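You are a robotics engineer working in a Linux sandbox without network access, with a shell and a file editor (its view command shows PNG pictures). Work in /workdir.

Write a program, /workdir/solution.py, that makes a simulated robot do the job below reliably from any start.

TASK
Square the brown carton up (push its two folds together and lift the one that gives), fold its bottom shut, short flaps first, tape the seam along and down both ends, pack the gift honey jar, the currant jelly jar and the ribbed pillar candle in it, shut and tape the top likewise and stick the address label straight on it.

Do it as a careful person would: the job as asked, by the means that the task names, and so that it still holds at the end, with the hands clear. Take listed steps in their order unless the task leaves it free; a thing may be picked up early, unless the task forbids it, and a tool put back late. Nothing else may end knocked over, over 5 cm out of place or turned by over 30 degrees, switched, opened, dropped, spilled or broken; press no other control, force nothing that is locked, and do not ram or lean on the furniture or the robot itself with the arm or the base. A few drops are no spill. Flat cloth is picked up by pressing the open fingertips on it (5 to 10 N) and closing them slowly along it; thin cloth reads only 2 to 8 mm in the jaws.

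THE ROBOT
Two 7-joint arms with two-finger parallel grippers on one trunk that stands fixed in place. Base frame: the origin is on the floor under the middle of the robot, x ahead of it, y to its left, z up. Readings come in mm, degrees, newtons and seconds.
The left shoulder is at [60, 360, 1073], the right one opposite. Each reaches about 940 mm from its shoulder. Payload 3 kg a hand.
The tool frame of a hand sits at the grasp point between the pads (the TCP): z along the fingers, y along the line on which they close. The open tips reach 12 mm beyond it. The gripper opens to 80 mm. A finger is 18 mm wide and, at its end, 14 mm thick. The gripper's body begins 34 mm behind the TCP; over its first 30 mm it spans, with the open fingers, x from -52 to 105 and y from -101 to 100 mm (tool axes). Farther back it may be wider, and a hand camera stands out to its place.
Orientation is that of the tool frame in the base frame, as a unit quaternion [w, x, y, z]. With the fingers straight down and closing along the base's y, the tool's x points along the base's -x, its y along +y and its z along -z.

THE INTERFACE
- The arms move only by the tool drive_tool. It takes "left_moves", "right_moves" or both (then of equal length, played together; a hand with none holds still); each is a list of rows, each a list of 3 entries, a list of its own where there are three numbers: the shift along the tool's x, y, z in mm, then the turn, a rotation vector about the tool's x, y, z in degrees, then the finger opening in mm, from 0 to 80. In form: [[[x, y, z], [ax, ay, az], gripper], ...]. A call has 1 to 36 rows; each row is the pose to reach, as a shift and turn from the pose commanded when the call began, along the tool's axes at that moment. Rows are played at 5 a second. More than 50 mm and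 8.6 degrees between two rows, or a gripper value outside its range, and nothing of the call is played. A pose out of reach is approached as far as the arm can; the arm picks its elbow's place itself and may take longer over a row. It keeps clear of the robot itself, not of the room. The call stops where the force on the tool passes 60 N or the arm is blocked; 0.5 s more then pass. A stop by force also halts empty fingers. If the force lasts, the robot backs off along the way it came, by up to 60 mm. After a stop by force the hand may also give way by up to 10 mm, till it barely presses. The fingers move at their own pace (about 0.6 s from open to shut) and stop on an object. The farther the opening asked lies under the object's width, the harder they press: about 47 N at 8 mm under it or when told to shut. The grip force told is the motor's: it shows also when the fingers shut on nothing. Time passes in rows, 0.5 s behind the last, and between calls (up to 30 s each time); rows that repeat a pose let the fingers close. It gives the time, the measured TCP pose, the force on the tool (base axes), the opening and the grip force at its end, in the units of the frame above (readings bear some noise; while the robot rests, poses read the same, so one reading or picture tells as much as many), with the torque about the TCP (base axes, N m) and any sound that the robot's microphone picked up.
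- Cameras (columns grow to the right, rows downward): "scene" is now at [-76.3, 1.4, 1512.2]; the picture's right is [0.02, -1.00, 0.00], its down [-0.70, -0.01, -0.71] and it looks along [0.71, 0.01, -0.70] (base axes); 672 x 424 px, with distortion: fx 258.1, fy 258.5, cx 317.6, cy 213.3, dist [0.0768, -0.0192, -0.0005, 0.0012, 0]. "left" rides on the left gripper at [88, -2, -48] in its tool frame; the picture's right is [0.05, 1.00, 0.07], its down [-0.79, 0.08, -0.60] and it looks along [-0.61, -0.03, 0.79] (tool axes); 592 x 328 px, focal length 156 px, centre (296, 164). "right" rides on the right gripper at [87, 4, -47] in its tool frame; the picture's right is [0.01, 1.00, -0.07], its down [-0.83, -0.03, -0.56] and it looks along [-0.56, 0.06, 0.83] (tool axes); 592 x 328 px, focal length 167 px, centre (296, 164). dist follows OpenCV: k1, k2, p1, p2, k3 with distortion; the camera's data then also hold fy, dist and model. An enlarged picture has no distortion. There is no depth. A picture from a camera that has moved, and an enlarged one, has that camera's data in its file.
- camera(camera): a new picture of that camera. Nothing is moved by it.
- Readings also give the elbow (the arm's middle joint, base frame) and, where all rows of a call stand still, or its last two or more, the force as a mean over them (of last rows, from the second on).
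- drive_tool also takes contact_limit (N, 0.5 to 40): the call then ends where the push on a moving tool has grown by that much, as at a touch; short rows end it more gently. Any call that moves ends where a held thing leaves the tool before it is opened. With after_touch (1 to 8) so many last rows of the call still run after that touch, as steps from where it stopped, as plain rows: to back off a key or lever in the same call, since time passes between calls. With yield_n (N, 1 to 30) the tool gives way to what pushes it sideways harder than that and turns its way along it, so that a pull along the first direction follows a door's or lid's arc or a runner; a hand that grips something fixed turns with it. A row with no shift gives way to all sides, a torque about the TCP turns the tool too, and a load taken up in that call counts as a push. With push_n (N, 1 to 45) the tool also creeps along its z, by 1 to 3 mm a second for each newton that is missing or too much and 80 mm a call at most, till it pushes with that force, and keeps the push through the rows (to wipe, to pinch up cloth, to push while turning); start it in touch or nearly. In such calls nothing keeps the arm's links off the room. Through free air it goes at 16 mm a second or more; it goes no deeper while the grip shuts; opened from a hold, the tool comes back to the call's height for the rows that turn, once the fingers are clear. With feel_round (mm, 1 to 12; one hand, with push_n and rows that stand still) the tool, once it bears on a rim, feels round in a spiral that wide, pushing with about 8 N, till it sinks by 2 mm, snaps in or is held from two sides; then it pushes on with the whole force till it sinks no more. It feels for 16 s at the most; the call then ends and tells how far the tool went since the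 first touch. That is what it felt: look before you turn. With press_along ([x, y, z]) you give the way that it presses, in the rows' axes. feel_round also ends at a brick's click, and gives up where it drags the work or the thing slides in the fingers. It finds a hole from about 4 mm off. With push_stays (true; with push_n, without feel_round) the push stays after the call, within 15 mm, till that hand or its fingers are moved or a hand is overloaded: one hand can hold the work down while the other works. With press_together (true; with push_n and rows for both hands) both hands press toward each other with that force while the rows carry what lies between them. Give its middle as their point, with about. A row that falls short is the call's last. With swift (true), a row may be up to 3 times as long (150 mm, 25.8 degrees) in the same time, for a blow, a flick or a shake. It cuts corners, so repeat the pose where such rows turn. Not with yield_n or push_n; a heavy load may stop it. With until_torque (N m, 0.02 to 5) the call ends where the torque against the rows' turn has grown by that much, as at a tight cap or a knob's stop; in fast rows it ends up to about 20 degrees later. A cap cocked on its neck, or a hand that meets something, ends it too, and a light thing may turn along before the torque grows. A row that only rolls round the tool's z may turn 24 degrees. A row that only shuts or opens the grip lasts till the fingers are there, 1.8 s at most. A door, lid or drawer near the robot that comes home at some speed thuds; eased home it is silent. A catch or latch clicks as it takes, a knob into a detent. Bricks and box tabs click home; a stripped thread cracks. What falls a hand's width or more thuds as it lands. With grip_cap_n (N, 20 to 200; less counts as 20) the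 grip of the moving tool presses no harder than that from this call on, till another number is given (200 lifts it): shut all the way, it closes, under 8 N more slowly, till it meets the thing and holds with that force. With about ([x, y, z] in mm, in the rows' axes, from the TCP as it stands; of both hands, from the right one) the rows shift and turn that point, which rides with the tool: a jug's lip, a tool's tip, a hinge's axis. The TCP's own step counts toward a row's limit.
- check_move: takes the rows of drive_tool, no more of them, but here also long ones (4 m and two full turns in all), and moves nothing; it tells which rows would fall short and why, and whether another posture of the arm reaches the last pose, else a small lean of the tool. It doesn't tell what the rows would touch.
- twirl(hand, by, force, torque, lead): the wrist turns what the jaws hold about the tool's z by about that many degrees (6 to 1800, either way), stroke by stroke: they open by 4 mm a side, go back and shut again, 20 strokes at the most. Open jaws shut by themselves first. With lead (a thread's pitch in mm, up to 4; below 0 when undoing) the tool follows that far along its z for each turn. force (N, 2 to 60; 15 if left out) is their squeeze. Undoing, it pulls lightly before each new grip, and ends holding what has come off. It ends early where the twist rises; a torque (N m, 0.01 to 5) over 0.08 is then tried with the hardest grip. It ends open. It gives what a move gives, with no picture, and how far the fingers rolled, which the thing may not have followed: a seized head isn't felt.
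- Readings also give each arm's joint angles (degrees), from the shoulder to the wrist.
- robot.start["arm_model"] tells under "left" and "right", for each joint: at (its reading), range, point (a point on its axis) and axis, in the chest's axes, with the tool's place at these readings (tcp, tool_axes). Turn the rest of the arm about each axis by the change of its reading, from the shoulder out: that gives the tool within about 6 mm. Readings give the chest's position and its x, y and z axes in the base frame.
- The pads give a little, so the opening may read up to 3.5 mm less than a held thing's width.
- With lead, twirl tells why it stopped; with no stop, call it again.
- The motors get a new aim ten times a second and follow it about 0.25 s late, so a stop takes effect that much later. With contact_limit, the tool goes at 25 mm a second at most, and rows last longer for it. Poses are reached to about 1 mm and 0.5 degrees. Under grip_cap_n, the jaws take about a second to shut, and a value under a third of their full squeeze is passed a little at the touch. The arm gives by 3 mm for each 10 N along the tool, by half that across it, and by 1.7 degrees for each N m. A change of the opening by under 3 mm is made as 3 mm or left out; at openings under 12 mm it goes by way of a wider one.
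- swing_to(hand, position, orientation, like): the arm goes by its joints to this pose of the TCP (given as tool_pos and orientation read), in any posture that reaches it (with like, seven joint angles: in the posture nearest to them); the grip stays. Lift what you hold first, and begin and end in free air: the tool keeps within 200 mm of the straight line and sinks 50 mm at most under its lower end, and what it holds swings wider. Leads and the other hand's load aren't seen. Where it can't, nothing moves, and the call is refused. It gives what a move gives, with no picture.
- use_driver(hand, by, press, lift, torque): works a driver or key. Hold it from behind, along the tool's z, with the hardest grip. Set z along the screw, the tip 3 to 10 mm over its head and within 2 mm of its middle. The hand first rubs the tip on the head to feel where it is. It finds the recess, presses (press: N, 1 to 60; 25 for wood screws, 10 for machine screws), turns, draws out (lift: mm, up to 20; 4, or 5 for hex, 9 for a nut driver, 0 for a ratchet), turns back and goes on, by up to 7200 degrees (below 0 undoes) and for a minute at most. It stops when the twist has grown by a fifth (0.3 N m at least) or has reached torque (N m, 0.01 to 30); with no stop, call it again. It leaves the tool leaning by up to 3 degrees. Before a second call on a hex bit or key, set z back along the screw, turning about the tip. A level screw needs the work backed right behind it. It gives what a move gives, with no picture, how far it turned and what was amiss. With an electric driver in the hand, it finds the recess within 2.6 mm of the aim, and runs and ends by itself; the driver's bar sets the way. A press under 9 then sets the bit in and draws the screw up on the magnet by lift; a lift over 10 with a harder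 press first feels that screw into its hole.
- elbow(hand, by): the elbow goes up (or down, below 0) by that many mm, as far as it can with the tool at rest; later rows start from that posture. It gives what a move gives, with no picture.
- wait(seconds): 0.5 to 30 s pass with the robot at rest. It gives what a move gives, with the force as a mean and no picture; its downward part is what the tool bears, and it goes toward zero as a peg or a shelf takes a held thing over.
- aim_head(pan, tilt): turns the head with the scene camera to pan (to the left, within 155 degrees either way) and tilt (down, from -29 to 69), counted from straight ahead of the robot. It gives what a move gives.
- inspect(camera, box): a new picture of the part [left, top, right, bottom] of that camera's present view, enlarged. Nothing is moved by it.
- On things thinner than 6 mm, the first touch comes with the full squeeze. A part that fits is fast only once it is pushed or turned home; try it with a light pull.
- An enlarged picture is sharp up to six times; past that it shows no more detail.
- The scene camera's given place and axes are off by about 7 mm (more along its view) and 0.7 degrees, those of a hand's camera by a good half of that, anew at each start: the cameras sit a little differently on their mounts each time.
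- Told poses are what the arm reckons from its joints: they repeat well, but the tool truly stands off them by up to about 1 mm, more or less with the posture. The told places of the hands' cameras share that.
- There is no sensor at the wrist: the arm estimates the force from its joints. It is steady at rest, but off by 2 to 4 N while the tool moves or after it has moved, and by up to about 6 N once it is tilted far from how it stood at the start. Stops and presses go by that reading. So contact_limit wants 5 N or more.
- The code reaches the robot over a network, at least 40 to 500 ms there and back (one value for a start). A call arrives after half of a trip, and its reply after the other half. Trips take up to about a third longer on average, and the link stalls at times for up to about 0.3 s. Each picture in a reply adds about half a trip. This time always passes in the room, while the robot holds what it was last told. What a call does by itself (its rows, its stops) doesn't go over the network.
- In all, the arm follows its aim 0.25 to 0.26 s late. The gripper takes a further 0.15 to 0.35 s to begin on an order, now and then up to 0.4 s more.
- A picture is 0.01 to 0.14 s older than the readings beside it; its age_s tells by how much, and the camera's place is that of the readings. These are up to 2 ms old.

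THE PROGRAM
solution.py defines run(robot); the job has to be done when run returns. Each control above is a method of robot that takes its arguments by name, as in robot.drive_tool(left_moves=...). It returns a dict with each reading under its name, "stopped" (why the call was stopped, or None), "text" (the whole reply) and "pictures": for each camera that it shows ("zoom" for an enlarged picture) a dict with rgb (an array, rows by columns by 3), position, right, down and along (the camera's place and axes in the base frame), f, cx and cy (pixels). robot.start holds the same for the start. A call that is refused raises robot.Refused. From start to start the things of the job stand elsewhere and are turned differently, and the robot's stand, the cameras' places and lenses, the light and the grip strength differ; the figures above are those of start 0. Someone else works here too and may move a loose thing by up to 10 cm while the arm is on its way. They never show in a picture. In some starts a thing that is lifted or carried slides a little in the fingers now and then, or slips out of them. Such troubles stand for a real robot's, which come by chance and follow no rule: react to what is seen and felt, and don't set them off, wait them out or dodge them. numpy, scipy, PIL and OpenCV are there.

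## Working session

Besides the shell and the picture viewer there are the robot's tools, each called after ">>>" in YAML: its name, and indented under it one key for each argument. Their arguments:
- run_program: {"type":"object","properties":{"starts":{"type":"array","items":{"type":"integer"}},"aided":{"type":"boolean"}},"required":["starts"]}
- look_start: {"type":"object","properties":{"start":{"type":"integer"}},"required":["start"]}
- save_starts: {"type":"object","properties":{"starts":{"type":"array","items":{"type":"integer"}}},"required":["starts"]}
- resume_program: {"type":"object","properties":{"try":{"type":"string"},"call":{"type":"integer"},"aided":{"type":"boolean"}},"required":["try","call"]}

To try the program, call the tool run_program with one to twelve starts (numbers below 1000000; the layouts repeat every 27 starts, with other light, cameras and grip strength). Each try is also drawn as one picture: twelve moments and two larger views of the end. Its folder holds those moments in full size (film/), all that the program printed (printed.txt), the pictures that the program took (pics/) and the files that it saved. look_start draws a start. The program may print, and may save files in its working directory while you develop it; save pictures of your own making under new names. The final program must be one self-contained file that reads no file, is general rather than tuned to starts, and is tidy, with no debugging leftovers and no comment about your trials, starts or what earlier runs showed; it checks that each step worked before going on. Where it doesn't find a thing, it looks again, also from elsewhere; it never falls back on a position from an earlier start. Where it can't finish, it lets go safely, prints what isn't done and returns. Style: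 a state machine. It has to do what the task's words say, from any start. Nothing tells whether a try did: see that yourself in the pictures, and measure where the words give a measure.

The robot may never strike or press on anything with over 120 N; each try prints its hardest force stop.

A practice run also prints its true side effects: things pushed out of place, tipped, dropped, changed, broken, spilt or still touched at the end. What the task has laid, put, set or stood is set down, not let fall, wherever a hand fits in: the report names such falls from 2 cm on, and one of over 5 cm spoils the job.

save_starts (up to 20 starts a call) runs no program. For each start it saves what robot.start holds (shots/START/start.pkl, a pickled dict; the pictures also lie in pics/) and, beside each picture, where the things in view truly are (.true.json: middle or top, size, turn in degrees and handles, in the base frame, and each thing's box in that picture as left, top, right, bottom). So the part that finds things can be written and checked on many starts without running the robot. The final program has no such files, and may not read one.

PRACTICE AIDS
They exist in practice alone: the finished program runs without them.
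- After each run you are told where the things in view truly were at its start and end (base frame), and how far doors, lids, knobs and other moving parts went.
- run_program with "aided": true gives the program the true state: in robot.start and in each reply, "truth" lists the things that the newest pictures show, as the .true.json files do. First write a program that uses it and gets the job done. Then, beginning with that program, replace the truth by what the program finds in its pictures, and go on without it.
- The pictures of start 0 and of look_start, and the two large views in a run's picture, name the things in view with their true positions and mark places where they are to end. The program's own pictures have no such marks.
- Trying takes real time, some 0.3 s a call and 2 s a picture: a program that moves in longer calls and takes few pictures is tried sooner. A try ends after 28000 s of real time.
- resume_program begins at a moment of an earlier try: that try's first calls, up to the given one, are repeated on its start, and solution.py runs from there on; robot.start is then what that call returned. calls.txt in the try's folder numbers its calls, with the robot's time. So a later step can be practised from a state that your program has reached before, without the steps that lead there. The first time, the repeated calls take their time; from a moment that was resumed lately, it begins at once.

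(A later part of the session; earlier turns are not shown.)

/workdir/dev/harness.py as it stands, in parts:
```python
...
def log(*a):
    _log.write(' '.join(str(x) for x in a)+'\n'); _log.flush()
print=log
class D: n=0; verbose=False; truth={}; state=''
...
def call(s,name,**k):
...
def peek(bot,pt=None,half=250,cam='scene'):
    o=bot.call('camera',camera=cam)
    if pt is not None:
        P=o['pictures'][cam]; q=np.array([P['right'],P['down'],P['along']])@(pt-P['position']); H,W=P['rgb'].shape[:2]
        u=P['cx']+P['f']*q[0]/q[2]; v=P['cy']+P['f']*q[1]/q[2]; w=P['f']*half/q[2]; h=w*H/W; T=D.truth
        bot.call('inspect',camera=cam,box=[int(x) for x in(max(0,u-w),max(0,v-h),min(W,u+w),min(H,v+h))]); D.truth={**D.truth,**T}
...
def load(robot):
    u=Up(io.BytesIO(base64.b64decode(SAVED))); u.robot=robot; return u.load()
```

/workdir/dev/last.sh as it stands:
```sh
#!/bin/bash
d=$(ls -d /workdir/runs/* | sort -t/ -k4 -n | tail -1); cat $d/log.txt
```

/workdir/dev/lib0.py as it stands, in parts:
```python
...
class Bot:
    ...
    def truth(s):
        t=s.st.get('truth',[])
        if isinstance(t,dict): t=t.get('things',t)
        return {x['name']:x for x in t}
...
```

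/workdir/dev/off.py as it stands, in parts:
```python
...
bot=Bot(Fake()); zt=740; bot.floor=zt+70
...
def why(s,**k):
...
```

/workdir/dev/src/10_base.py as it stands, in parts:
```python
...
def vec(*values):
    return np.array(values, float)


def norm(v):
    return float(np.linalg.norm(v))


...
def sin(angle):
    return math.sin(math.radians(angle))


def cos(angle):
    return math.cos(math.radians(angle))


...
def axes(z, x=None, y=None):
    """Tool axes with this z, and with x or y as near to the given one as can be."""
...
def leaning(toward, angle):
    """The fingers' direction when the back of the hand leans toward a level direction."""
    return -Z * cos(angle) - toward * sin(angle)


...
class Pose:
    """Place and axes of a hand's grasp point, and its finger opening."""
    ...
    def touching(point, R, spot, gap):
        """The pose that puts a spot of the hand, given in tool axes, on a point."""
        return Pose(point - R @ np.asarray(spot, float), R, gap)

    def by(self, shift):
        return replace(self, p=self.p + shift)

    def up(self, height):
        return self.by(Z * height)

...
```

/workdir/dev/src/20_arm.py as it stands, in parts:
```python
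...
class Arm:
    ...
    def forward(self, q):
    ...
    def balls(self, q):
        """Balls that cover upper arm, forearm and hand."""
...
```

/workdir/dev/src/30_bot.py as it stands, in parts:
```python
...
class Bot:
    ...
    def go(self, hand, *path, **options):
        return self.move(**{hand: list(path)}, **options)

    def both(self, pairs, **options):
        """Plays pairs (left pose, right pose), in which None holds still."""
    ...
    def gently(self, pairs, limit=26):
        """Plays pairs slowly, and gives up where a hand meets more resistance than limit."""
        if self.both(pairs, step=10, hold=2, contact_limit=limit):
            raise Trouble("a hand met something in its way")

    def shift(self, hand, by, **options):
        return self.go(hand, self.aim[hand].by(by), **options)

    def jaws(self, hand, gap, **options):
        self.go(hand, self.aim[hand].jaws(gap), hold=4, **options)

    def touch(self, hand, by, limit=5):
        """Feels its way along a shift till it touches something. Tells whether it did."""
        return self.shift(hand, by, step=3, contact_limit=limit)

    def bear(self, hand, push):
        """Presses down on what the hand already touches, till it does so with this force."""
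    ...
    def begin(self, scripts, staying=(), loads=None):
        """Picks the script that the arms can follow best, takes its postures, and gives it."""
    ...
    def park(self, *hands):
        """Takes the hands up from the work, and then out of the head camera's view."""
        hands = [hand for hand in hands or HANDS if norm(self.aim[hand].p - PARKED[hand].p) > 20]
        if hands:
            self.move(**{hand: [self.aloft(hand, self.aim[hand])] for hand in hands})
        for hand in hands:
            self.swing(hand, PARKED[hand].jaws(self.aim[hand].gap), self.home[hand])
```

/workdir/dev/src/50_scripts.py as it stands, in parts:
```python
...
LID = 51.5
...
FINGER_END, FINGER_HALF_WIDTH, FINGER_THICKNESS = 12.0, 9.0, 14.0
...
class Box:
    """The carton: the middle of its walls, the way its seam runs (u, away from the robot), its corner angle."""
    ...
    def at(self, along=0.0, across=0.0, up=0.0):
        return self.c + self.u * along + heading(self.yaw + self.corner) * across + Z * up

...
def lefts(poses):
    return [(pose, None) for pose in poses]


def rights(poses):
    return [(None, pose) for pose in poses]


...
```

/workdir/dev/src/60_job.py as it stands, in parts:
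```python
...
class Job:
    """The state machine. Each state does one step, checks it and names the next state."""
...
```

View /tmp/m.png

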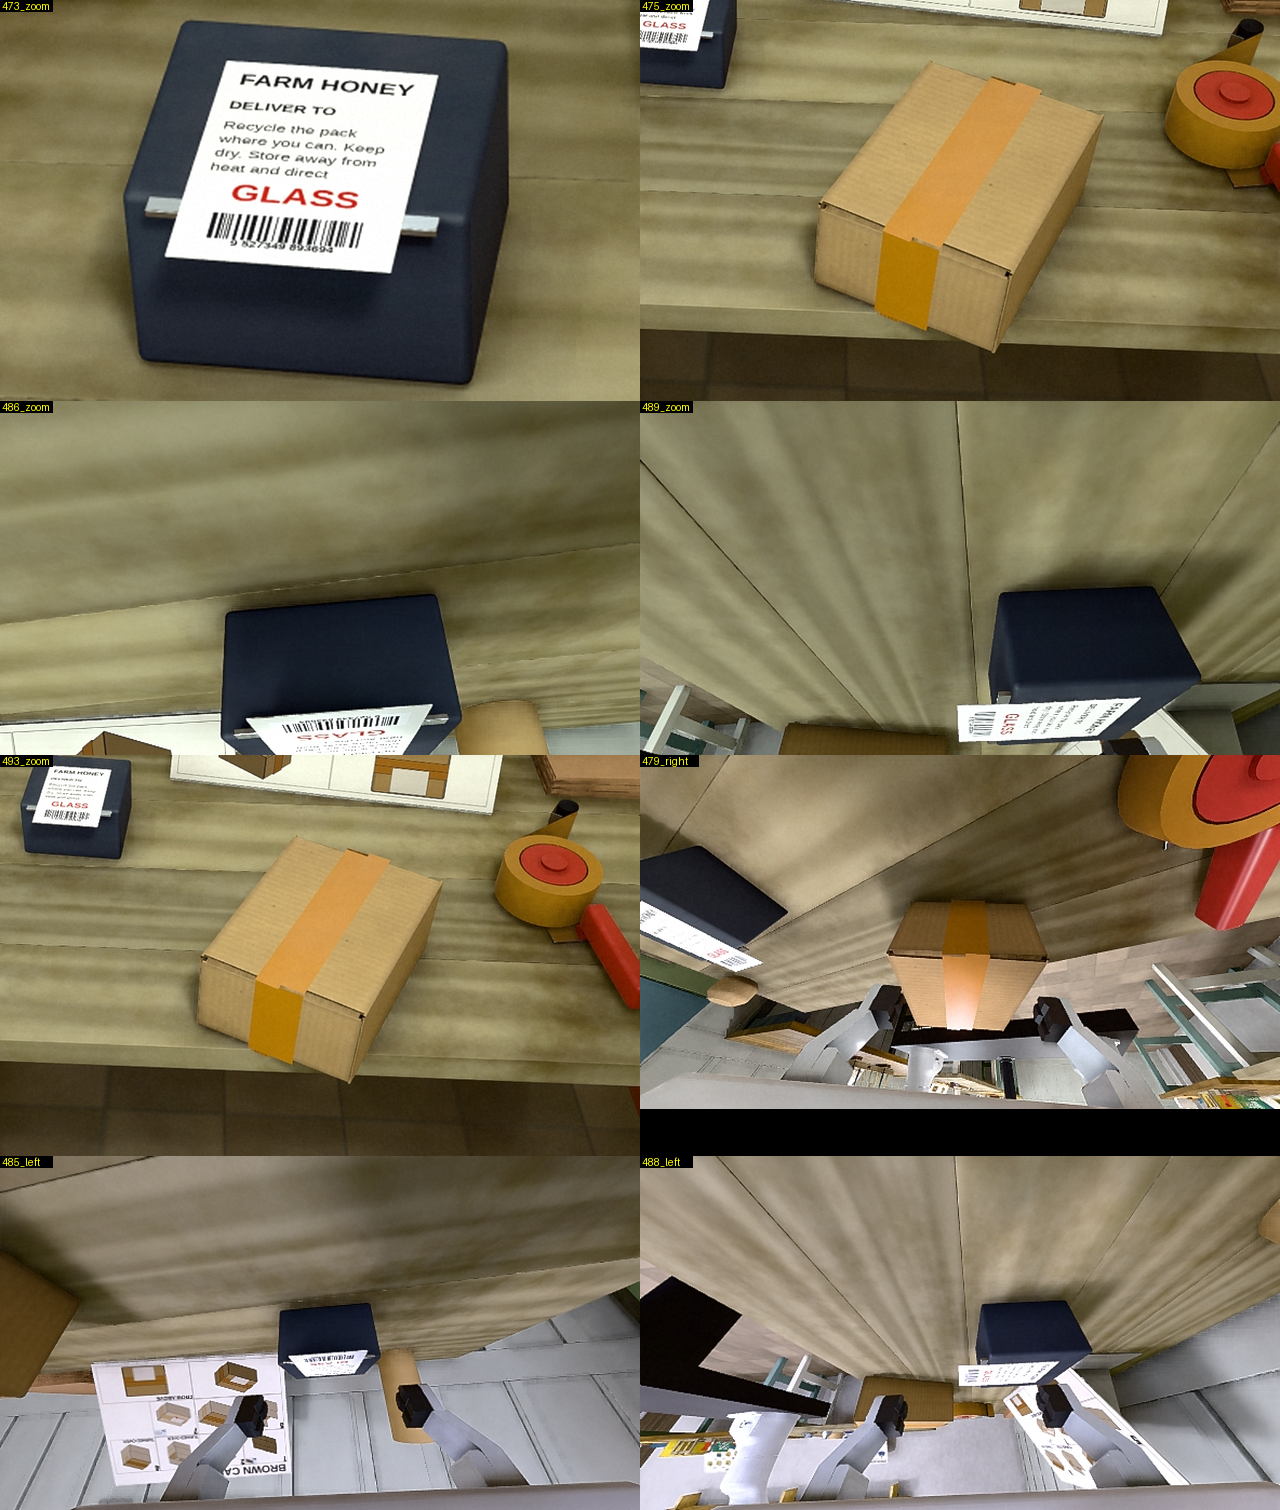

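```bash
cd /workdir/dev; cat > src/57_label.py <<'E'


# ---------------------------------------------------------------- the label
# Its place is given as a Box: its middle, and the way from its free end to the end that sticks on the feeder.

LABEL_HALF_LENGTH, LABEL_HALF_WIDTH = 57.0, 38.0
PINCHED = 15.0


def label_pinch(label, dip, side):
    """The left hand, pointing down by dip, with its fingertips on the label's near end."""
    R = axes(label.u * cos(dip) - Z * sin(dip), x=label.v * side)
    return Pose.touching(label.at(PINCHED - LABEL_HALF_LENGTH), R, (0, 0, FINGER_END), 0)


def label_script(label, place, dip, side):
    """The left hand peels the label off its feeder and lays it on its place; the right hand presses it on."""
    take, lay = label_pinch(label, dip, side).up(1), label_pinch(place, dip, side)

    def thumb(along, across=0.0):
        return Pose.touching(place.at(along, across), axes(leaning(place.u, 10), x=place.u), (0, 0, FINGER_END), 20)

    return {"approach": lefts([take.by(Z * 80 - label.u * 45).jaws(40), take.by(-label.u * 40).jaws(40)]),
            "reach": lefts([take.jaws(40)]),
            "peel": lefts([take.by(Z * 55 + label.u * 16), take.by(Z * 110 + label.u * 16)]),
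            "carry": lefts([lay.up(110), lay.up(80)]),
            "lay": lefts([lay.up(20)]),
            "hold": rights([thumb(40).up(80), thumb(40).up(10)]),
            "let go": lefts([lay.by(Z * 20 - place.u * 40).jaws(10), lay.by(Z * 100 - place.u * 80).jaws(10)])}
E
cat > t4.py <<'E'
from off import *
import json
for n in (9,0,1,2,6,12,13,14):
    d=json.load(open(f'/workdir/shots/{n}/pics/000_scene.true.json')); d=d if isinstance(d,list) else d.get('things',d); T={t['name']:t for t in d}
    t=T['address label']; lab=Box(vec(*t['centre']),t['yaw']+90); zt=t['centre'][2]-75; bot.floor=zt+60
    box=Box(vec(670,-152,zt+50.5),-26); place=Box(box.at(-8,38,LID),box.yaw)
    print(n,t['centre'],t['yaw']+90)
    for dip in (40,50):
        for side in (1,-1): print('   ',dip,side,why(label_script(lab,place,dip,side)))
E
python t4.py
```

```text
9 [903.0, 125.0, 805.0] -4.0
    40 1 22 | left 33 (j5 33 @let go0; trunk 95 @let go1) | right 54 (j4 54 @peel0; trunk 112 @approach0) | apart 34 @carry0
    40 -1 16 | left 16 (j7 16 @peel1; trunk 102 @let go1) | right 54 (j4 54 @peel0; trunk 112 @approach0) | apart 34 @carry0
    50 1 22 | left 36 (j4 36 @aloft; trunk 84 @let go0) | right 54 (j4 54 @peel0; trunk 112 @approach0) | apart 25 @carry0
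    50 -1 2 | left 2 (j3 2 @approach1; trunk 39 @let go0) | right 54 (j4 54 @peel0; trunk 112 @approach0) | apart 25 @carry0
0 [835.0, 16.0, 818.0] 5.0
    40 1 22 | left 35 (j5 35 @let go0; trunk 90 @aloft) | right 54 (j4 54 @peel1; trunk 112 @approach0) | apart 34 @carry0
    40 -1 22 | left 34 (j7 34 @peel1; trunk 91 @aloft) | right 54 (j4 54 @peel1; trunk 112 @approach0) | apart 34 @carry0
    50 1 22 | left 38 (j4 38 @aloft; trunk 89 @aloft) | right 54 (j4 54 @peel1; trunk 112 @approach0) | apart 21 @peel0
    50 -1 11 | left 11 (j7 11 @carry0; trunk 121 @let go1) | right 54 (j4 54 @peel1; trunk 112 @approach0) | apart 21 @peel0
1 [831.0, 14.0, 819.0] -35.0
    40 1 22 | left 25 (j2 25 @reach0; trunk 117 @let go1) | right 54 (j4 54 @reach0; trunk 112 @approach0) | apart 34 @carry0
    40 -1 1 | left 1 (j6 1 @let go0; trunk 41 @carry0) | right 54 (j4 54 @reach0; trunk 112 @approach0) | apart 34 @carry0
    50 1 22 | left 22 (j6 22 @let go0; trunk 28 @carry1) | right 54 (j4 54 @reach0; trunk 112 @approach0) | apart 25 @carry0
    50 -1 22 | left 22 (j6 22 @let go0; trunk 28 @carry1) | right 54 (j4 54 @reach0; trunk 112 @approach0) | apart 25 @carry0
2 [849.0, 11.0, 825.0] -27.0
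    40 1 22 | left 25 (j2 25 @reach0; trunk 118 @let go1) | right 53 (j4 53 @hold0; trunk 112 @approach0) | apart 34 @carry0
    40 -1 -7 | left -7 (j6 1 @let go0; trunk 39 @carry0) | right 53 (j4 53 @hold0; trunk 112 @approach0) | apart 34 @carry0
    50 1 22 | left 22 (j6 22 @let go0; trunk 40 @hold1) | right 53 (j4 53 @hold0; trunk 112 @approach0) | apart 25 @carry0
    50 -1 22 | left 22 (j6 22 @let go0; trunk 40 @hold1) | right 53 (j4 53 @hold0; trunk 112 @approach0) | apart 25 @carry0
6 [871.0, -102.0, 822.0] -4.0
    40 1 -31 | left 17 (j4 17 @peel0; trunk 81 @approach1) | right 53 (j4 53 @peel0; trunk 112 @approach0) | apart -39 @peel0
    40 -1 -31 | left 10 (j7 10 @peel1; trunk 85 @aloft) | right 53 (j4 53 @peel0; trunk 112 @approach0) | apart -39 @peel0
    50 1 -44 | left 5 (j4 5 @peel0; trunk 68 @let go0) | right 53 (j4 53 @peel0; trunk 112 @approach0) | apart -52 @peel0
    50 -1 -44 | left 2 (j7 2 @peel0; trunk 3 @aloft) | right 53 (j4 53 @peel0; trunk 112 @approach0) | apart -52 @peel0
12 [793.0, -45.0, 822.0] -3.0
    40 1 22 | left 34 (j4 34 @aloft; trunk 88 @aloft) | right 53 (j4 53 @peel0; trunk 112 @approach0) | apart 34 @carry0
    40 -1 22 | left 33 (j7 33 @aloft; trunk 86 @aloft) | right 53 (j4 53 @peel0; trunk 112 @approach0) | apart 34 @carry0
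    50 1 22 | left 32 (j4 32 @aloft; trunk 86 @aloft) | right 53 (j4 53 @peel0; trunk 112 @approach0) | apart 25 @carry0
    50 -1 11 | left 11 (j7 11 @carry0; trunk 121 @let go1) | right 53 (j4 53 @peel0; trunk 112 @approach0) | apart 25 @carry0
13 [782.0, -66.0, 813.0] 10.0
    40 1 22 | left 32 (j4 32 @aloft; trunk 79 @aloft) | right 54 (j4 54 @carry1; trunk 112 @approach0) | apart 20 @peel1
    40 -1 22 | left 32 (j4 32 @aloft; trunk 83 @aloft) | right 54 (j4 54 @carry1; trunk 112 @approach0) | apart 20 @peel1
    50 1 15 | left 32 (j4 32 @aloft; trunk 79 @aloft) | right 50 (j2 50 @let go1; trunk 124 @aloft) | apart 7 @peel1
    50 -1 12 | left 12 (j7 12 @carry0; trunk 114 @reach0) | right 51 (j2 51 @let go1; trunk 122 @aloft) | apart 5 @peel1
14 [851.0, -83.0, 807.0] -18.0
    40 1 5 | left 30 (j2 30 @reach0; trunk 94 @let go1) | right 54 (j4 54 @carry1; trunk 112 @approach0) | apart -3 @peel0
    40 -1 5 | left 6 (j7 6 @peel1; trunk 97 @aloft) | right 54 (j4 54 @carry1; trunk 112 @approach0) | apart -3 @peel0
    50 1 -15 | left 28 (j2 28 @reach0; trunk 88 @aloft) | right 54 (j4 54 @carry1; trunk 112 @approach0) | apart -23 @peel0
    50 -1 -15 | left 5 (j3 5 @let go0; trunk 6 @carry1) | right 54 (j4 54 @carry1; trunk 112 @approach0) | apart -23 @peel0
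```

```bash
cd /workdir/dev; cat > x.py <<'E'
def lab(bot,pt):
    peek(bot,pt,130); t=D.truth.get('address label'); log('    label',t and (t['centre'],t['yaw'],t['tilt'],t['foot_top_z']))
def take_label(s):
    bot=s.bot
    s.box=box=s.eyes.standing(s.box)
    label=Box(vec(903,125,805.5),-4); s.place=place=Box(box.at(-8,38,LID),box.yaw)
    s.script=sc=label_script(label,place,40,1)
    bot.begin([{k:v for k,v in sc.items() if k!='hold'}])
    bot.both(sc['approach']); bot.gently(sc['reach'],8); lab(bot,label.c)
    bot.jaws('left',0,grip_cap_n=25); lab(bot,label.c)
    bot.both(sc['peel'][:1],step=6,hold=2); lab(bot,label.c)
    bot.both(sc['peel'][1:],step=6,hold=2); lab(bot,label.c+Z*60)
    return 'lay_label'
def lay_label(s):
    bot=s.bot; sc=s.script; box=s.box
    bot.both(sc['carry'],step=20,hold=2); lab(bot,s.place.c)
    R=axes(leaning(-box.v,35),x=-box.v); p=Pose(box.at(-10,-70,LID+100),R,80)
    v=bot.begin([{'a':rights([p.up(60),p])}]); bot.both(v['a']); bot.call('camera',camera='right')
    return 'lay2'
def lay2(s):
    bot=s.bot; sc=s.script
    for h in (40,20,4):
        bot.go('left',sc['lay'][0][0].up(h),step=5,hold=2); bot.call('camera',camera='right'); lab(bot,s.place.c)
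    return 'done'
Job.take_label=take_label; Job.lay_label=lay_label; Job.lay2=lay2
E
python b.py -r 62 take_label -v take_label,lay_label,lay2
```

```text
resume 062_start9 call 407
```

>>> resume_program:
  try: "062_start9"
  call: 407
  aided: true

```text
start 9: the program ran to its end; ended at 952 s after 38 calls; force stops 0; side effects: parcel label is still touched; picture: runs/064_start9/film.png
truly, at the start (base frame, mm): gift honey jar middle [807.0, 313.0, 765.0], turned -30.0 degrees; brown carton inside top [646.0, -42.0, 814.0], turned -86.0 degrees; currant jelly jar middle [709.0, 159.0, 765.0], turned -72.0 degrees; ribbed pillar candle middle [638.0, 315.0, 760.0], turned -141.0 degrees; address label middle [903.0, 125.0, 805.0], turned -94.0 degrees; brown carton front bottom flap middle [599.0, -45.0, 732.0], turned to 0.0 degrees (shut 90.0, open 0.0); brown carton left bottom flap middle [601.0, -15.0, 739.0], turned to 0.0 degrees (shut 90.0, open 0.0); brown carton back bottom flap middle [611.0, -205.0, 741.0], turned to 0.0 degrees (shut 90.0, open 0.0); brown carton left wall middle [686.0, -9.0, 739.0], turned to 2.0 degrees (shut 90.0, open 0.0); brown carton back wall middle [699.0, -198.0, 741.0], turned to 178.0 degrees (shut 90.0, open 0.0); brown carton left top flap middle [770.0, -3.0, 739.0], turned to 0.0 degrees (shut 90.0, open 0.0); brown carton front top flap middle [776.0, -32.0, 732.0], turned to 0.0 degrees (shut 90.0, open 0.0); brown carton back top flap middle [788.0, -192.0, 741.0], turned to 0.0 degrees (shut 90.0, open 0.0); parcel string ball middle [789.0, 449.0, 760.0], turned -117.0 degrees
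truly, at the end (base frame, mm): brown carton middle [710.0, -81.0, 780.0], turned -28.0 degrees; address label middle [685.0, -117.0, 847.0], turned -118.0 degrees; brown carton left top flap middle [613.0, -120.0, 824.0], turned to 89.9 degrees (shut 90.0, open 0.0); brown carton front top flap middle [691.0, -116.0, 828.0], turned to 90.2 degrees (shut 90.0, open 0.0); brown carton left wall middle [576.0, -102.0, 780.0], turned to 87.6 degrees (shut 90.0, open 0.0); brown carton back top flap middle [658.0, -192.0, 828.0], turned to 90.2 degrees (shut 90.0, open 0.0); brown carton left bottom flap middle [613.0, -120.0, 736.0], turned to 89.7 degrees (shut 90.0, open 0.0); brown carton right top flap middle [737.0, -189.0, 824.0], turned to 89.9 degrees (shut 90.0, open 0.0); brown carton front bottom flap middle [691.0, -116.0, 732.0], turned to 90.0 degrees (shut 90.0, open 0.0); brown carton back wall middle [639.0, -228.0, 780.0], turned to 92.4 degrees (shut 90.0, open 0.0); brown carton back bottom flap middle [658.0, -192.0, 732.0], turned to 90.0 degrees (shut 90.0, open 0.0); brown carton right wall middle [774.0, -207.0, 780.0], turned to 87.6 degrees (shut 90.0, open 0.0); red tape gun middle [791.0, -444.0, 759.0], turned 8.0 degrees; label feeder middle [929.0, 123.0, 768.0], turned -94.0 degrees
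truly, parts that move: brown carton front bottom flap turns from 90 (shut) to 0 (open) degrees: 0 at the start, 0 to 90 on the way, 90 at the end; brown carton left bottom flap turns from 90 (shut) to 0 (open) degrees: 0 at the start, 0 to 89.7 on the way, 89.7 at the end; brown carton back bottom flap turns from 90 (shut) to 0 (open) degrees: 0 at the start, 0 to 90 on the way, 90 at the end; brown carton left wall turns from 90 (shut) to 0 (open) degrees: 2 at the start, 2 to 87.6 on the way, 87.6 at the end; brown carton back wall turns from 90 (shut) to 0 (open) degrees: 178 at the start, 92.4 to 178 on the way, 92.4 at the end; brown carton left top flap turns from 90 (shut) to 0 (open) degrees: 0 at the start, 0 to 90 on the way, 89.9 at the end; brown carton front top flap turns from 90 (shut) to 0 (open) degrees: 0 at the start, 0 to 90.3 on the way, 90.2 at the end; brown carton back top flap turns from 90 (shut) to 0 (open) degrees: 0 at the start, 0 to 90.2 on the way, 90.2 at the end
```

```bash
cd /workdir/dev; ./last.sh; python mont.py -c 3 -w 500 'pics/*zoom.png' 'pics/*right.png'
```

```text
== take_label @407 t=911
    stand  ('710,-80,780', -28.0, 90) 
   plan 0/1 margin 22
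 [412] take_label:6 l 813,132,815 F2,1,0 g40
 [413] gently:2 l 852,129,814 F2,2,-1 g40
    label ([903.0, 125.0, 805.0], -94.0, 0, [805.0, 806.0])
 [416] take_label:7 l 854,128,825 F-2,2,16 g2
    label ([903.0, 124.0, 825.0], -94.0, 33, [805.0, 845.0])
 [419] take_label:8 l 869,128,869 F2,1,-0 g0
    label ([916.0, 124.0, 837.0], -94.0, 35, [805.0, 869.0])
 [422] take_label:9 l 868,128,924 F2,0,-0 g0
    label ([905.0, 125.0, 882.0], -94.0, 51, [839.0, 924.0])
== lay_label @424 t=932
 [425] lay_label:2 l 639,-91,920 F2,1,-0 g0
    label ([672.0, -109.0, 878.0], -118.0, 51, [835.0, 920.0])
   plan 0/1 margin 22
 [430] lay_label:4 r 635,-212,932 F1,0,-0 g80
== lay2 @431 t=943
 [432] lay2:3 l 639,-91,900 F1,1,-1 g0
    label ([679.0, -113.0, 865.0], -118.0, 39, [830.0, 900.0])
 [436] lay2:3 l 640,-91,880 F1,1,-0 g0
    label ([684.0, -115.0, 855.0], -118.0, 25, [830.0, 880.0])
 [440] lay2:3 l 639,-92,864 F2,0,-2 g0
    label ([685.0, -117.0, 847.0], -118.0, 14, [830.0, 864.0])
== done @443 t=951
    end backB=90 backT=90 frontB=90 frontT=90 leftB=90 leftT=90 leftW=88 rightT=90 ('710,-81,780', -28.0, 90) 
/workdir/runs/064_start9 (1500, 1529) ['474_zoom.png', '480_zoom.png', '483_zoom.png', '486_zoom.png', '489_zoom.png', '492_zoom.png', '500_zoom.png', '504_zoom.png', '508_zoom.png', '510_zoom.png', '496_right.png', '498_right.png', '502_right.png', '506_right.png']
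```

View /tmp/m.png

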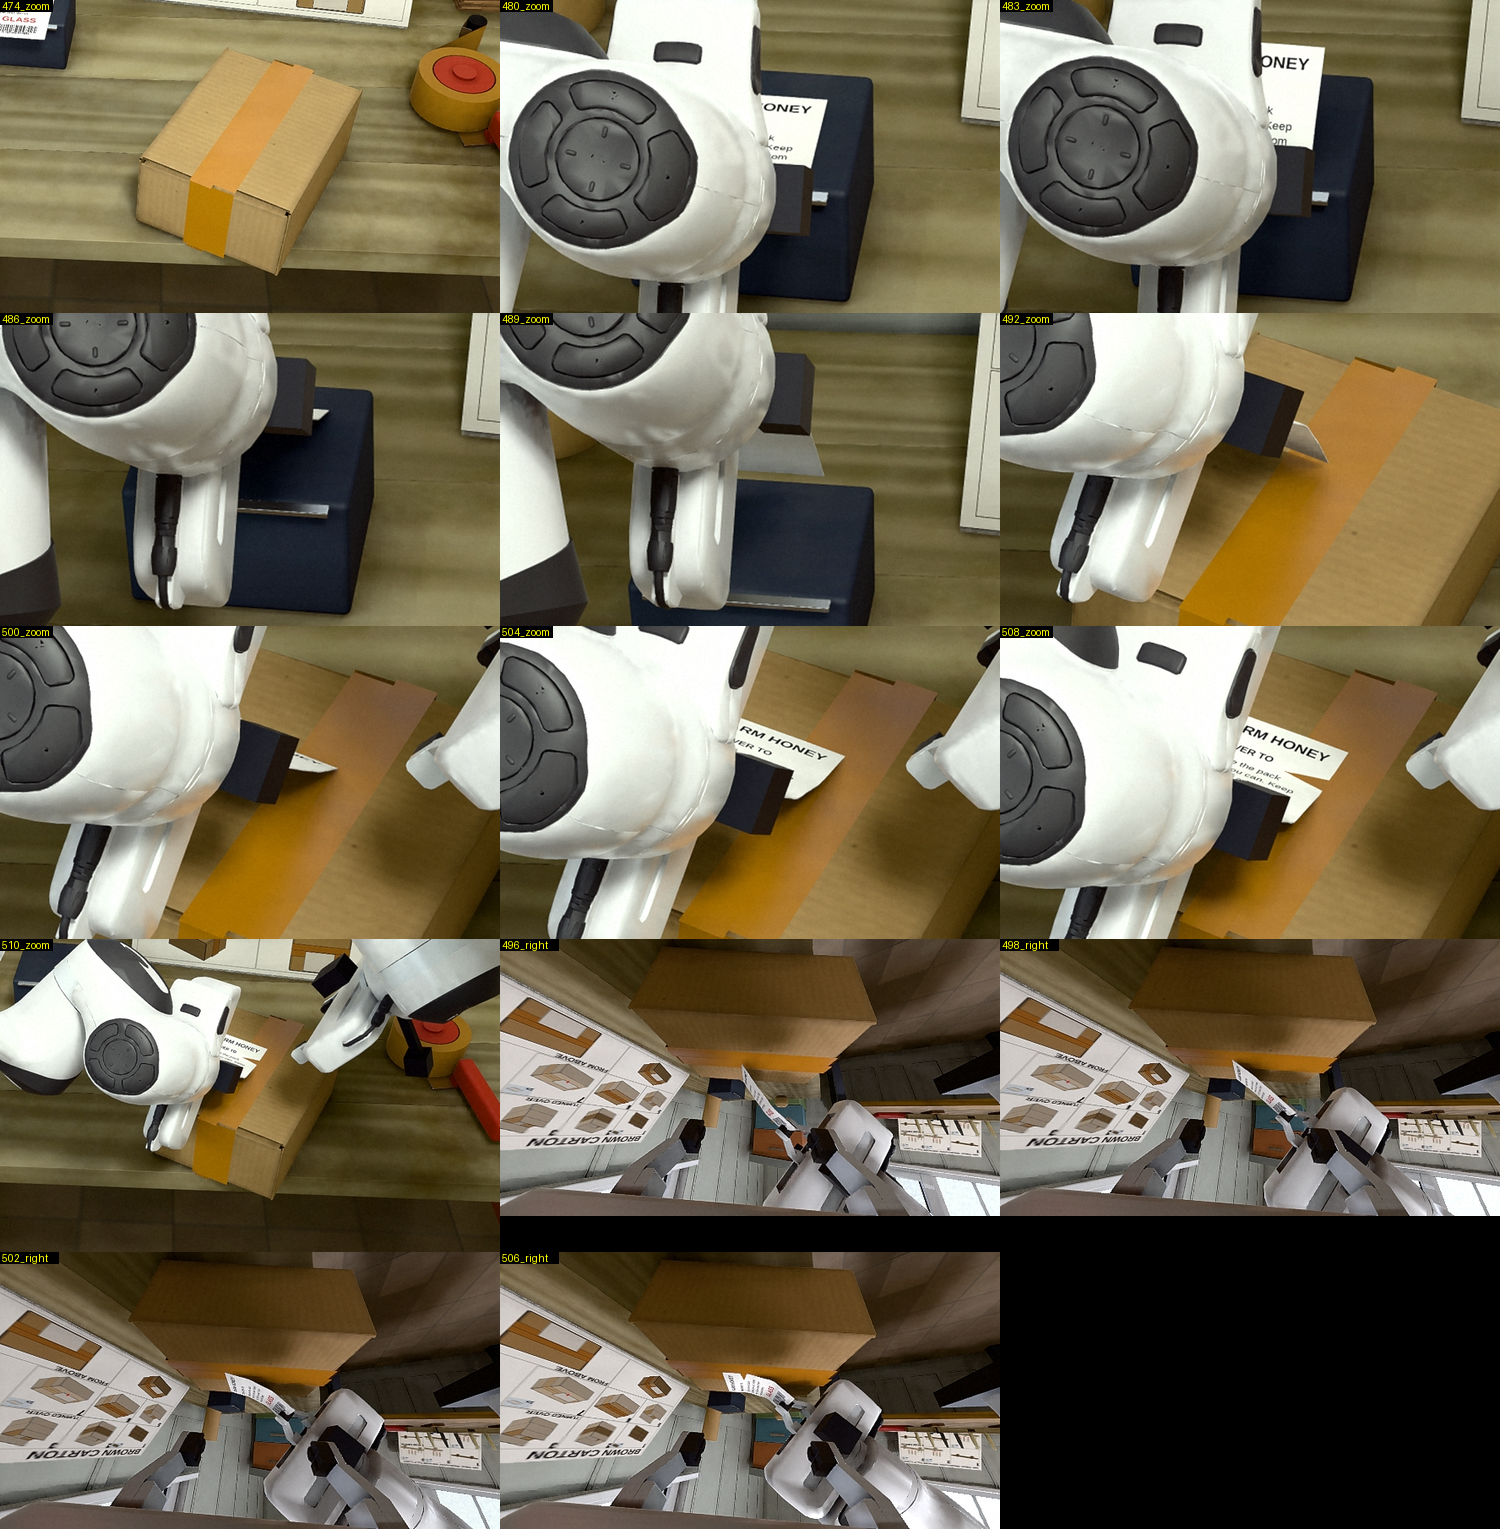

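```bash
cd /workdir/dev; cat > src/57_label.py <<'E'


# ---------------------------------------------------------------- the label
# Its place is given as a Box: its middle, and the way from its free end to the end that rests on the feeder.

LABEL_HALF_LENGTH, LABEL_HALF_WIDTH = 57.0, 38.0
OVERHANG, PINCHED = 28.5, 15.0


def label_script(label, place, dip):
    """The left hand, pointing down by dip, peels the label off its feeder and brings it down on its place."""
    def pinch(label):
        R = axes(label.u * cos(dip) - Z * sin(dip), x=label.v)
        return Pose.touching(label.at(OVERHANG - LABEL_HALF_LENGTH), R, (0, 0, FINGER_END + OVERHANG - PINCHED), 0)

    take, lay = pinch(label).up(1.5), pinch(place)
    laid = lay.by(place.u * 3 + Z * 17)
    return {"approach": lefts([take.by(Z * 80 - label.u * 45).jaws(50), take.by(-label.u * 40).jaws(50)]),
            "reach": lefts([take.jaws(50)]),
            "peel": lefts([take.by(Z * 50 + label.u * 16), take.by(Z * 120 + label.u * 16)]),
            "carry": lefts([lay.by(place.u * 34 + Z * 100)]),
            "lay": lefts([lay.by(place.u * ahead + Z * up) for ahead, up in ((34, 70), (18, 52), (7, 32))] + [laid]),
            "let go": lefts([laid.by(-place.u * 35).jaws(10)]),
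            "leave": lefts([laid.by(Z * 100 - place.u * 70).jaws(10)])}


def dab_script(place, lean):
    """The right hand presses the label on, place by place, from its far end to the near one."""
    def finger(along):
        R = axes(leaning(place.u, lean), x=place.u)
        return Pose.touching(place.at(along), R, (FINGER_HALF_WIDTH, 0, FINGER_END), 24)

    return {"approach": rights([finger(44).by(Z * 90 + place.u * 30), finger(44).up(12)]),
            "dabs": rights([finger(along) for along in (44, 14, -14, -44)])}
E
cat > x.py <<'E'
def lab(bot,pt):
    peek(bot,pt,130); t=D.truth.get('address label'); log('    label',t and (t['centre'],t['yaw'],t['tilt'],t['foot_top_z']))
def take_label(s):
    bot=s.bot
    s.box=box=s.eyes.standing(s.box)
    label=Box(vec(903,125,805.5),-4); s.place=place=Box(box.at(-5,38,LID),box.yaw)
    s.script=sc=bot.begin([label_script(label,place,40)])
    bot.both(sc['approach']); bot.gently(sc['reach'],8); bot.call('camera',camera='left')
    bot.jaws('left',0,grip_cap_n=25); lab(bot,label.c); bot.call('camera',camera='left')
    bot.both(sc['peel'],step=8,hold=2); bot.call('camera',camera='left')
    return 'lay_label'
def lay_label(s):
    bot=s.bot; sc=s.script; box=s.box
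    bot.both(sc['carry'],step=20,hold=2); bot.call('camera',camera='left'); bot.gently(sc['lay'],8); lab(bot,s.place.c)
    s.dab=d=bot.begin([dab_script(s.place,15)])
    bot.both(d['approach'],step=25); bot.touch('right',-Z*22); bot.bear('right',14); lab(bot,s.place.c)
    return 'lay2'
def lay2(s):
    bot=s.bot; sc=s.script
    bot.jaws('left',10); bot.call('camera',camera='left')
    bot.both(sc['let go'],step=5,hold=2); bot.call('camera',camera='left'); lab(bot,s.place.c)
    bot.both(sc['leave']); bot.park('left'); lab(bot,s.place.c)
    for _,p in s.dab['dabs'][1:]:
        bot.go('right',bot.aim['right'].up(12),p.up(10),step=10); bot.touch('right',-Z*22); bot.bear('right',14); lab(bot,s.place.c)
    bot.shift('right',Z*40,step=8); bot.park(); lab(bot,s.place.c)
    return 'done'
Job.take_label=take_label; Job.lay_label=lay_label; Job.lay2=lay2
E
python b.py -r 62 take_label -v take_label,lay_label,lay2=2
```

```text
resume 062_start9 call 407
```

>>> resume_program:
  try: "062_start9"
  call: 407
  aided: true

```text
start 9: the program ran to its end; ended at 961 s after 34 calls; force stops 0; side effects: parcel label is still touched; picture: runs/065_start9/film.png
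truly, at the start (base frame, mm): gift honey jar middle [807.0, 313.0, 765.0], turned -30.0 degrees; brown carton inside top [646.0, -42.0, 814.0], turned -86.0 degrees; currant jelly jar middle [709.0, 159.0, 765.0], turned -72.0 degrees; ribbed pillar candle middle [638.0, 315.0, 760.0], turned -141.0 degrees; address label middle [903.0, 125.0, 805.0], turned -94.0 degrees; brown carton front bottom flap middle [599.0, -45.0, 732.0], turned to 0.0 degrees (shut 90.0, open 0.0); brown carton left bottom flap middle [601.0, -15.0, 739.0], turned to 0.0 degrees (shut 90.0, open 0.0); brown carton back bottom flap middle [611.0, -205.0, 741.0], turned to 0.0 degrees (shut 90.0, open 0.0); brown carton left wall middle [686.0, -9.0, 739.0], turned to 2.0 degrees (shut 90.0, open 0.0); brown carton back wall middle [699.0, -198.0, 741.0], turned to 178.0 degrees (shut 90.0, open 0.0); brown carton left top flap middle [770.0, -3.0, 739.0], turned to 0.0 degrees (shut 90.0, open 0.0); brown carton front top flap middle [776.0, -32.0, 732.0], turned to 0.0 degrees (shut 90.0, open 0.0); brown carton back top flap middle [788.0, -192.0, 741.0], turned to 0.0 degrees (shut 90.0, open 0.0); parcel string ball middle [789.0, 449.0, 760.0], turned -117.0 degrees
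truly, at the end (base frame, mm): brown carton middle [711.0, -80.0, 780.0], turned -28.0 degrees; address label middle [694.0, -119.0, 833.0], turned -118.0 degrees; brown carton front top flap middle [692.0, -116.0, 828.0], turned to 90.2 degrees (shut 90.0, open 0.0); brown carton right top flap middle [738.0, -188.0, 824.0], turned to 89.9 degrees (shut 90.0, open 0.0); brown carton back top flap middle [660.0, -191.0, 828.0], turned to 90.2 degrees (shut 90.0, open 0.0); brown carton right wall middle [775.0, -205.0, 780.0], turned to 87.6 degrees (shut 90.0, open 0.0); brown carton left top flap middle [614.0, -119.0, 824.0], turned to 89.9 degrees (shut 90.0, open 0.0); brown carton front bottom flap middle [692.0, -116.0, 732.0], turned to 90.0 degrees (shut 90.0, open 0.0); brown carton back wall middle [641.0, -227.0, 780.0], turned to 92.4 degrees (shut 90.0, open 0.0); brown carton left wall middle [577.0, -102.0, 780.0], turned to 87.6 degrees (shut 90.0, open 0.0); red tape gun middle [791.0, -444.0, 759.0], turned 8.0 degrees; label feeder middle [929.0, 123.0, 768.0], turned -94.0 degrees; carton leaflet middle [1112.0, -210.0, 863.0], turned -98.0 degrees
truly, parts that move: brown carton front bottom flap turns from 90 (shut) to 0 (open) degrees: 0 at the start, 0 to 90 on the way, 90 at the end; brown carton left bottom flap turns from 90 (shut) to 0 (open) degrees: 0 at the start, 0 to 0 on the way, 0 at the end; brown carton back bottom flap turns from 90 (shut) to 0 (open) degrees: 0 at the start, 0 to 90 on the way, 90 at the end; brown carton left wall turns from 90 (shut) to 0 (open) degrees: 2 at the start, 2 to 87.6 on the way, 87.6 at the end; brown carton back wall turns from 90 (shut) to 0 (open) degrees: 178 at the start, 92.4 to 178 on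 the way, 92.4 at the end; brown carton left top flap turns from 90 (shut) to 0 (open) degrees: 0 at the start, 0 to 90 on the way, 89.9 at the end; brown carton front top flap turns from 90 (shut) to 0 (open) degrees: 0 at the start, 0 to 90.3 on the way, 90.2 at the end; brown carton back top flap turns from 90 (shut) to 0 (open) degrees: 0 at the start, 0 to 90.2 on the way, 90.2 at the end
```

```bash
cd /workdir/dev; ./last.sh; python mont.py -c 4 -w 400 'pics/*zoom.png' 'pics/*left.png'
```

```text
== take_label @407 t=911
    stand  ('710,-80,780', -28.0, 90) 
   plan 0/1 margin 22
 [411] take_label:5 l 816,131,824 F2,2,-1 g50
 [412] gently:2 l 856,128,824 F2,2,0 g50
 [414] take_label:6 l 857,128,830 F3,1,7 g1
    label ([915.0, 124.0, 816.0], -94.0, 0, [805.0, 826.0])
 [418] take_label:7 l 871,127,944 F0,2,-0 g0
== lay_label @419 t=930
 [420] lay_label:2 l 674,-110,949 F0,0,-1 g0
 [422] gently:2 l 647,-96,866 F2,0,-1 g0
    label ([697.0, -122.0, 846.0], -118.0, 9, [830.0, 862.0])
   plan 0/1 margin 22
 [427] lay_label:4 r 721,-134,859 F1,-1,0 g24
 [428] lay_label:4 r 721,-134,845 F1,-0,0 g24 TOUCH
    label ([697.0, -121.0, 846.0], -118.0, 12, [830.0, 862.0])
== lay2 @432 t=953
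 [433] lay2:2 l 647,-96,866 F1,1,-2 g10 r 722,-133,844 F-4,-2,11 g24
 [435] lay2:3 l 616,-79,866 F1,0,-1 g10 r 722,-133,844 F-3,-2,11 g24
    label ([694.0, -119.0, 833.0], -118.0, 7, [830.0, 836.0])
 [439] lay2:4 l 596,-68,932 F1,1,-0 g10 r 722,-134,844 F-2,-0,11 g24
EXC Trouble('the left hand fell short') ['lay2:1258', 'both:310', 'move:272', '_play:295'] ['left hand out of reach, approached as far as the arm can: row 3 (row 3: the arm would meet the other arm; short by 35.0 mm and 0.0 degrees)', "left joints allow a turn about the tool's z of: [160.0, 0.0]"]
[  13.   29.   23.  109. -122.   13.   28.] [  13.   49.    5.   78.    7.   65. -140.]
    end backT=90 frontB=90 frontT=90 leftT=90 leftW=88 rightT=90 ('711,-80,780', -28.0, 90) 
/workdir/runs/065_start9 (1600, 723) ['474_zoom.png', '481_zoom.png', '489_zoom.png', '497_zoom.png', '503_zoom.png', '506_zoom.png', '478_left.png', '482_left.png', '484_left.png', '486_left.png', '499_left.png', '501_left.png']
```

View /tmp/m.png

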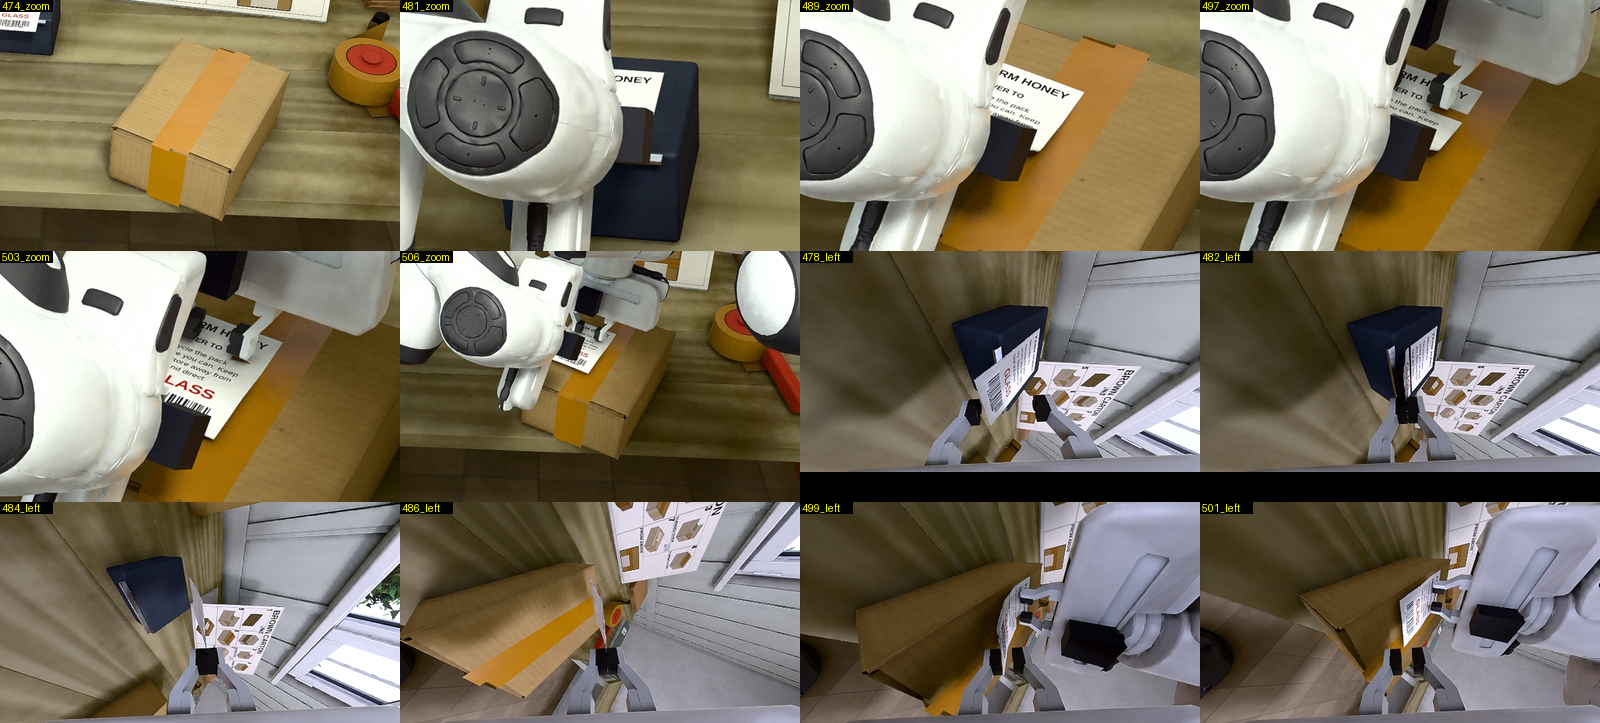

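```bash
cd /workdir/dev; cat > t4.py <<'E'
from off import *
ql=vec(13,29,23,109,-122,13,28); qr=vec(13,49,5,78,7,65,-140)
A=bot.arms
for h,q in(('left',ql),('right',qr)):
    p,R,pts,pins=A[h].forward(q[None]); print(h,p,'\n',pts[0],'\n',(pins[0]*100))
a,b=A['left'].balls(ql[None])[0],A['right'].balls(qr[None])[0]
d=np.linalg.norm(a[:,None,:3]-b[None,:,:3],axis=-1)-a[:,None,3]-b[None,:,3]
for k in np.argsort(d.ravel())[:14]: print(np.unravel_index(k,d.shape),int(d.ravel()[k]))
E
python t4.py; python mont.py -c 2 -w 800 'film/1*.png'
```

```text
left [[596. -66. 933.]] 
 [[  60.  360. 1073.]
 [  60.  360. 1073.]
 [ 209.  325. 1349.]
 [ 267.  279. 1312.]
 [ 516.   65. 1097.]
 [ 516.   65. 1097.]
 [ 528.  -30.  997.]] 
 [[   0.    0. -100.]
 [  23.   97.    0.]
 [ -47.   11.  -87.]
 [  54.   82.  -19.]
 [ -50.   50.   71.]
 [  28.  -68.   68.]
 [ -68.   36.   64.]]
right [[ 716. -133.  836.]] 
 [[  60. -360. 1073.]
 [  60. -360. 1073.]
 [ 292. -307. 1280.]
 [ 343. -287. 1218.]
 [ 682. -177. 1054.]
 [ 682. -177. 1054.]
 [ 740. -144.  932.]] 
 [[  0.   0. 100.]
 [-22.  97.   0.]
 [ 74.  17.  66.]
 [-28.  96.   7.]
 [ 76.  26. -60.]
 [-21.  97.  16.]
 [-24.  11. -96.]]
(np.int64(16), np.int64(9)) 51
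(np.int64(16), np.int64(8)) 53
(np.int64(15), np.int64(8)) 86
(np.int64(15), np.int64(9)) 86
(np.int64(16), np.int64(7)) 91
(np.int64(19), np.int64(9)) 100
(np.int64(16), np.int64(11)) 106
(np.int64(16), np.int64(12)) 107
(np.int64(12), np.int64(8)) 108
(np.int64(19), np.int64(12)) 109
(np.int64(19), np.int64(14)) 113
(np.int64(19), np.int64(8)) 115
(np.int64(19), np.int64(15)) 115
(np.int64(15), np.int64(7)) 117
/workdir/runs/065_start9 (1600, 500) ['10_961s.png', '11_961s.png']
```

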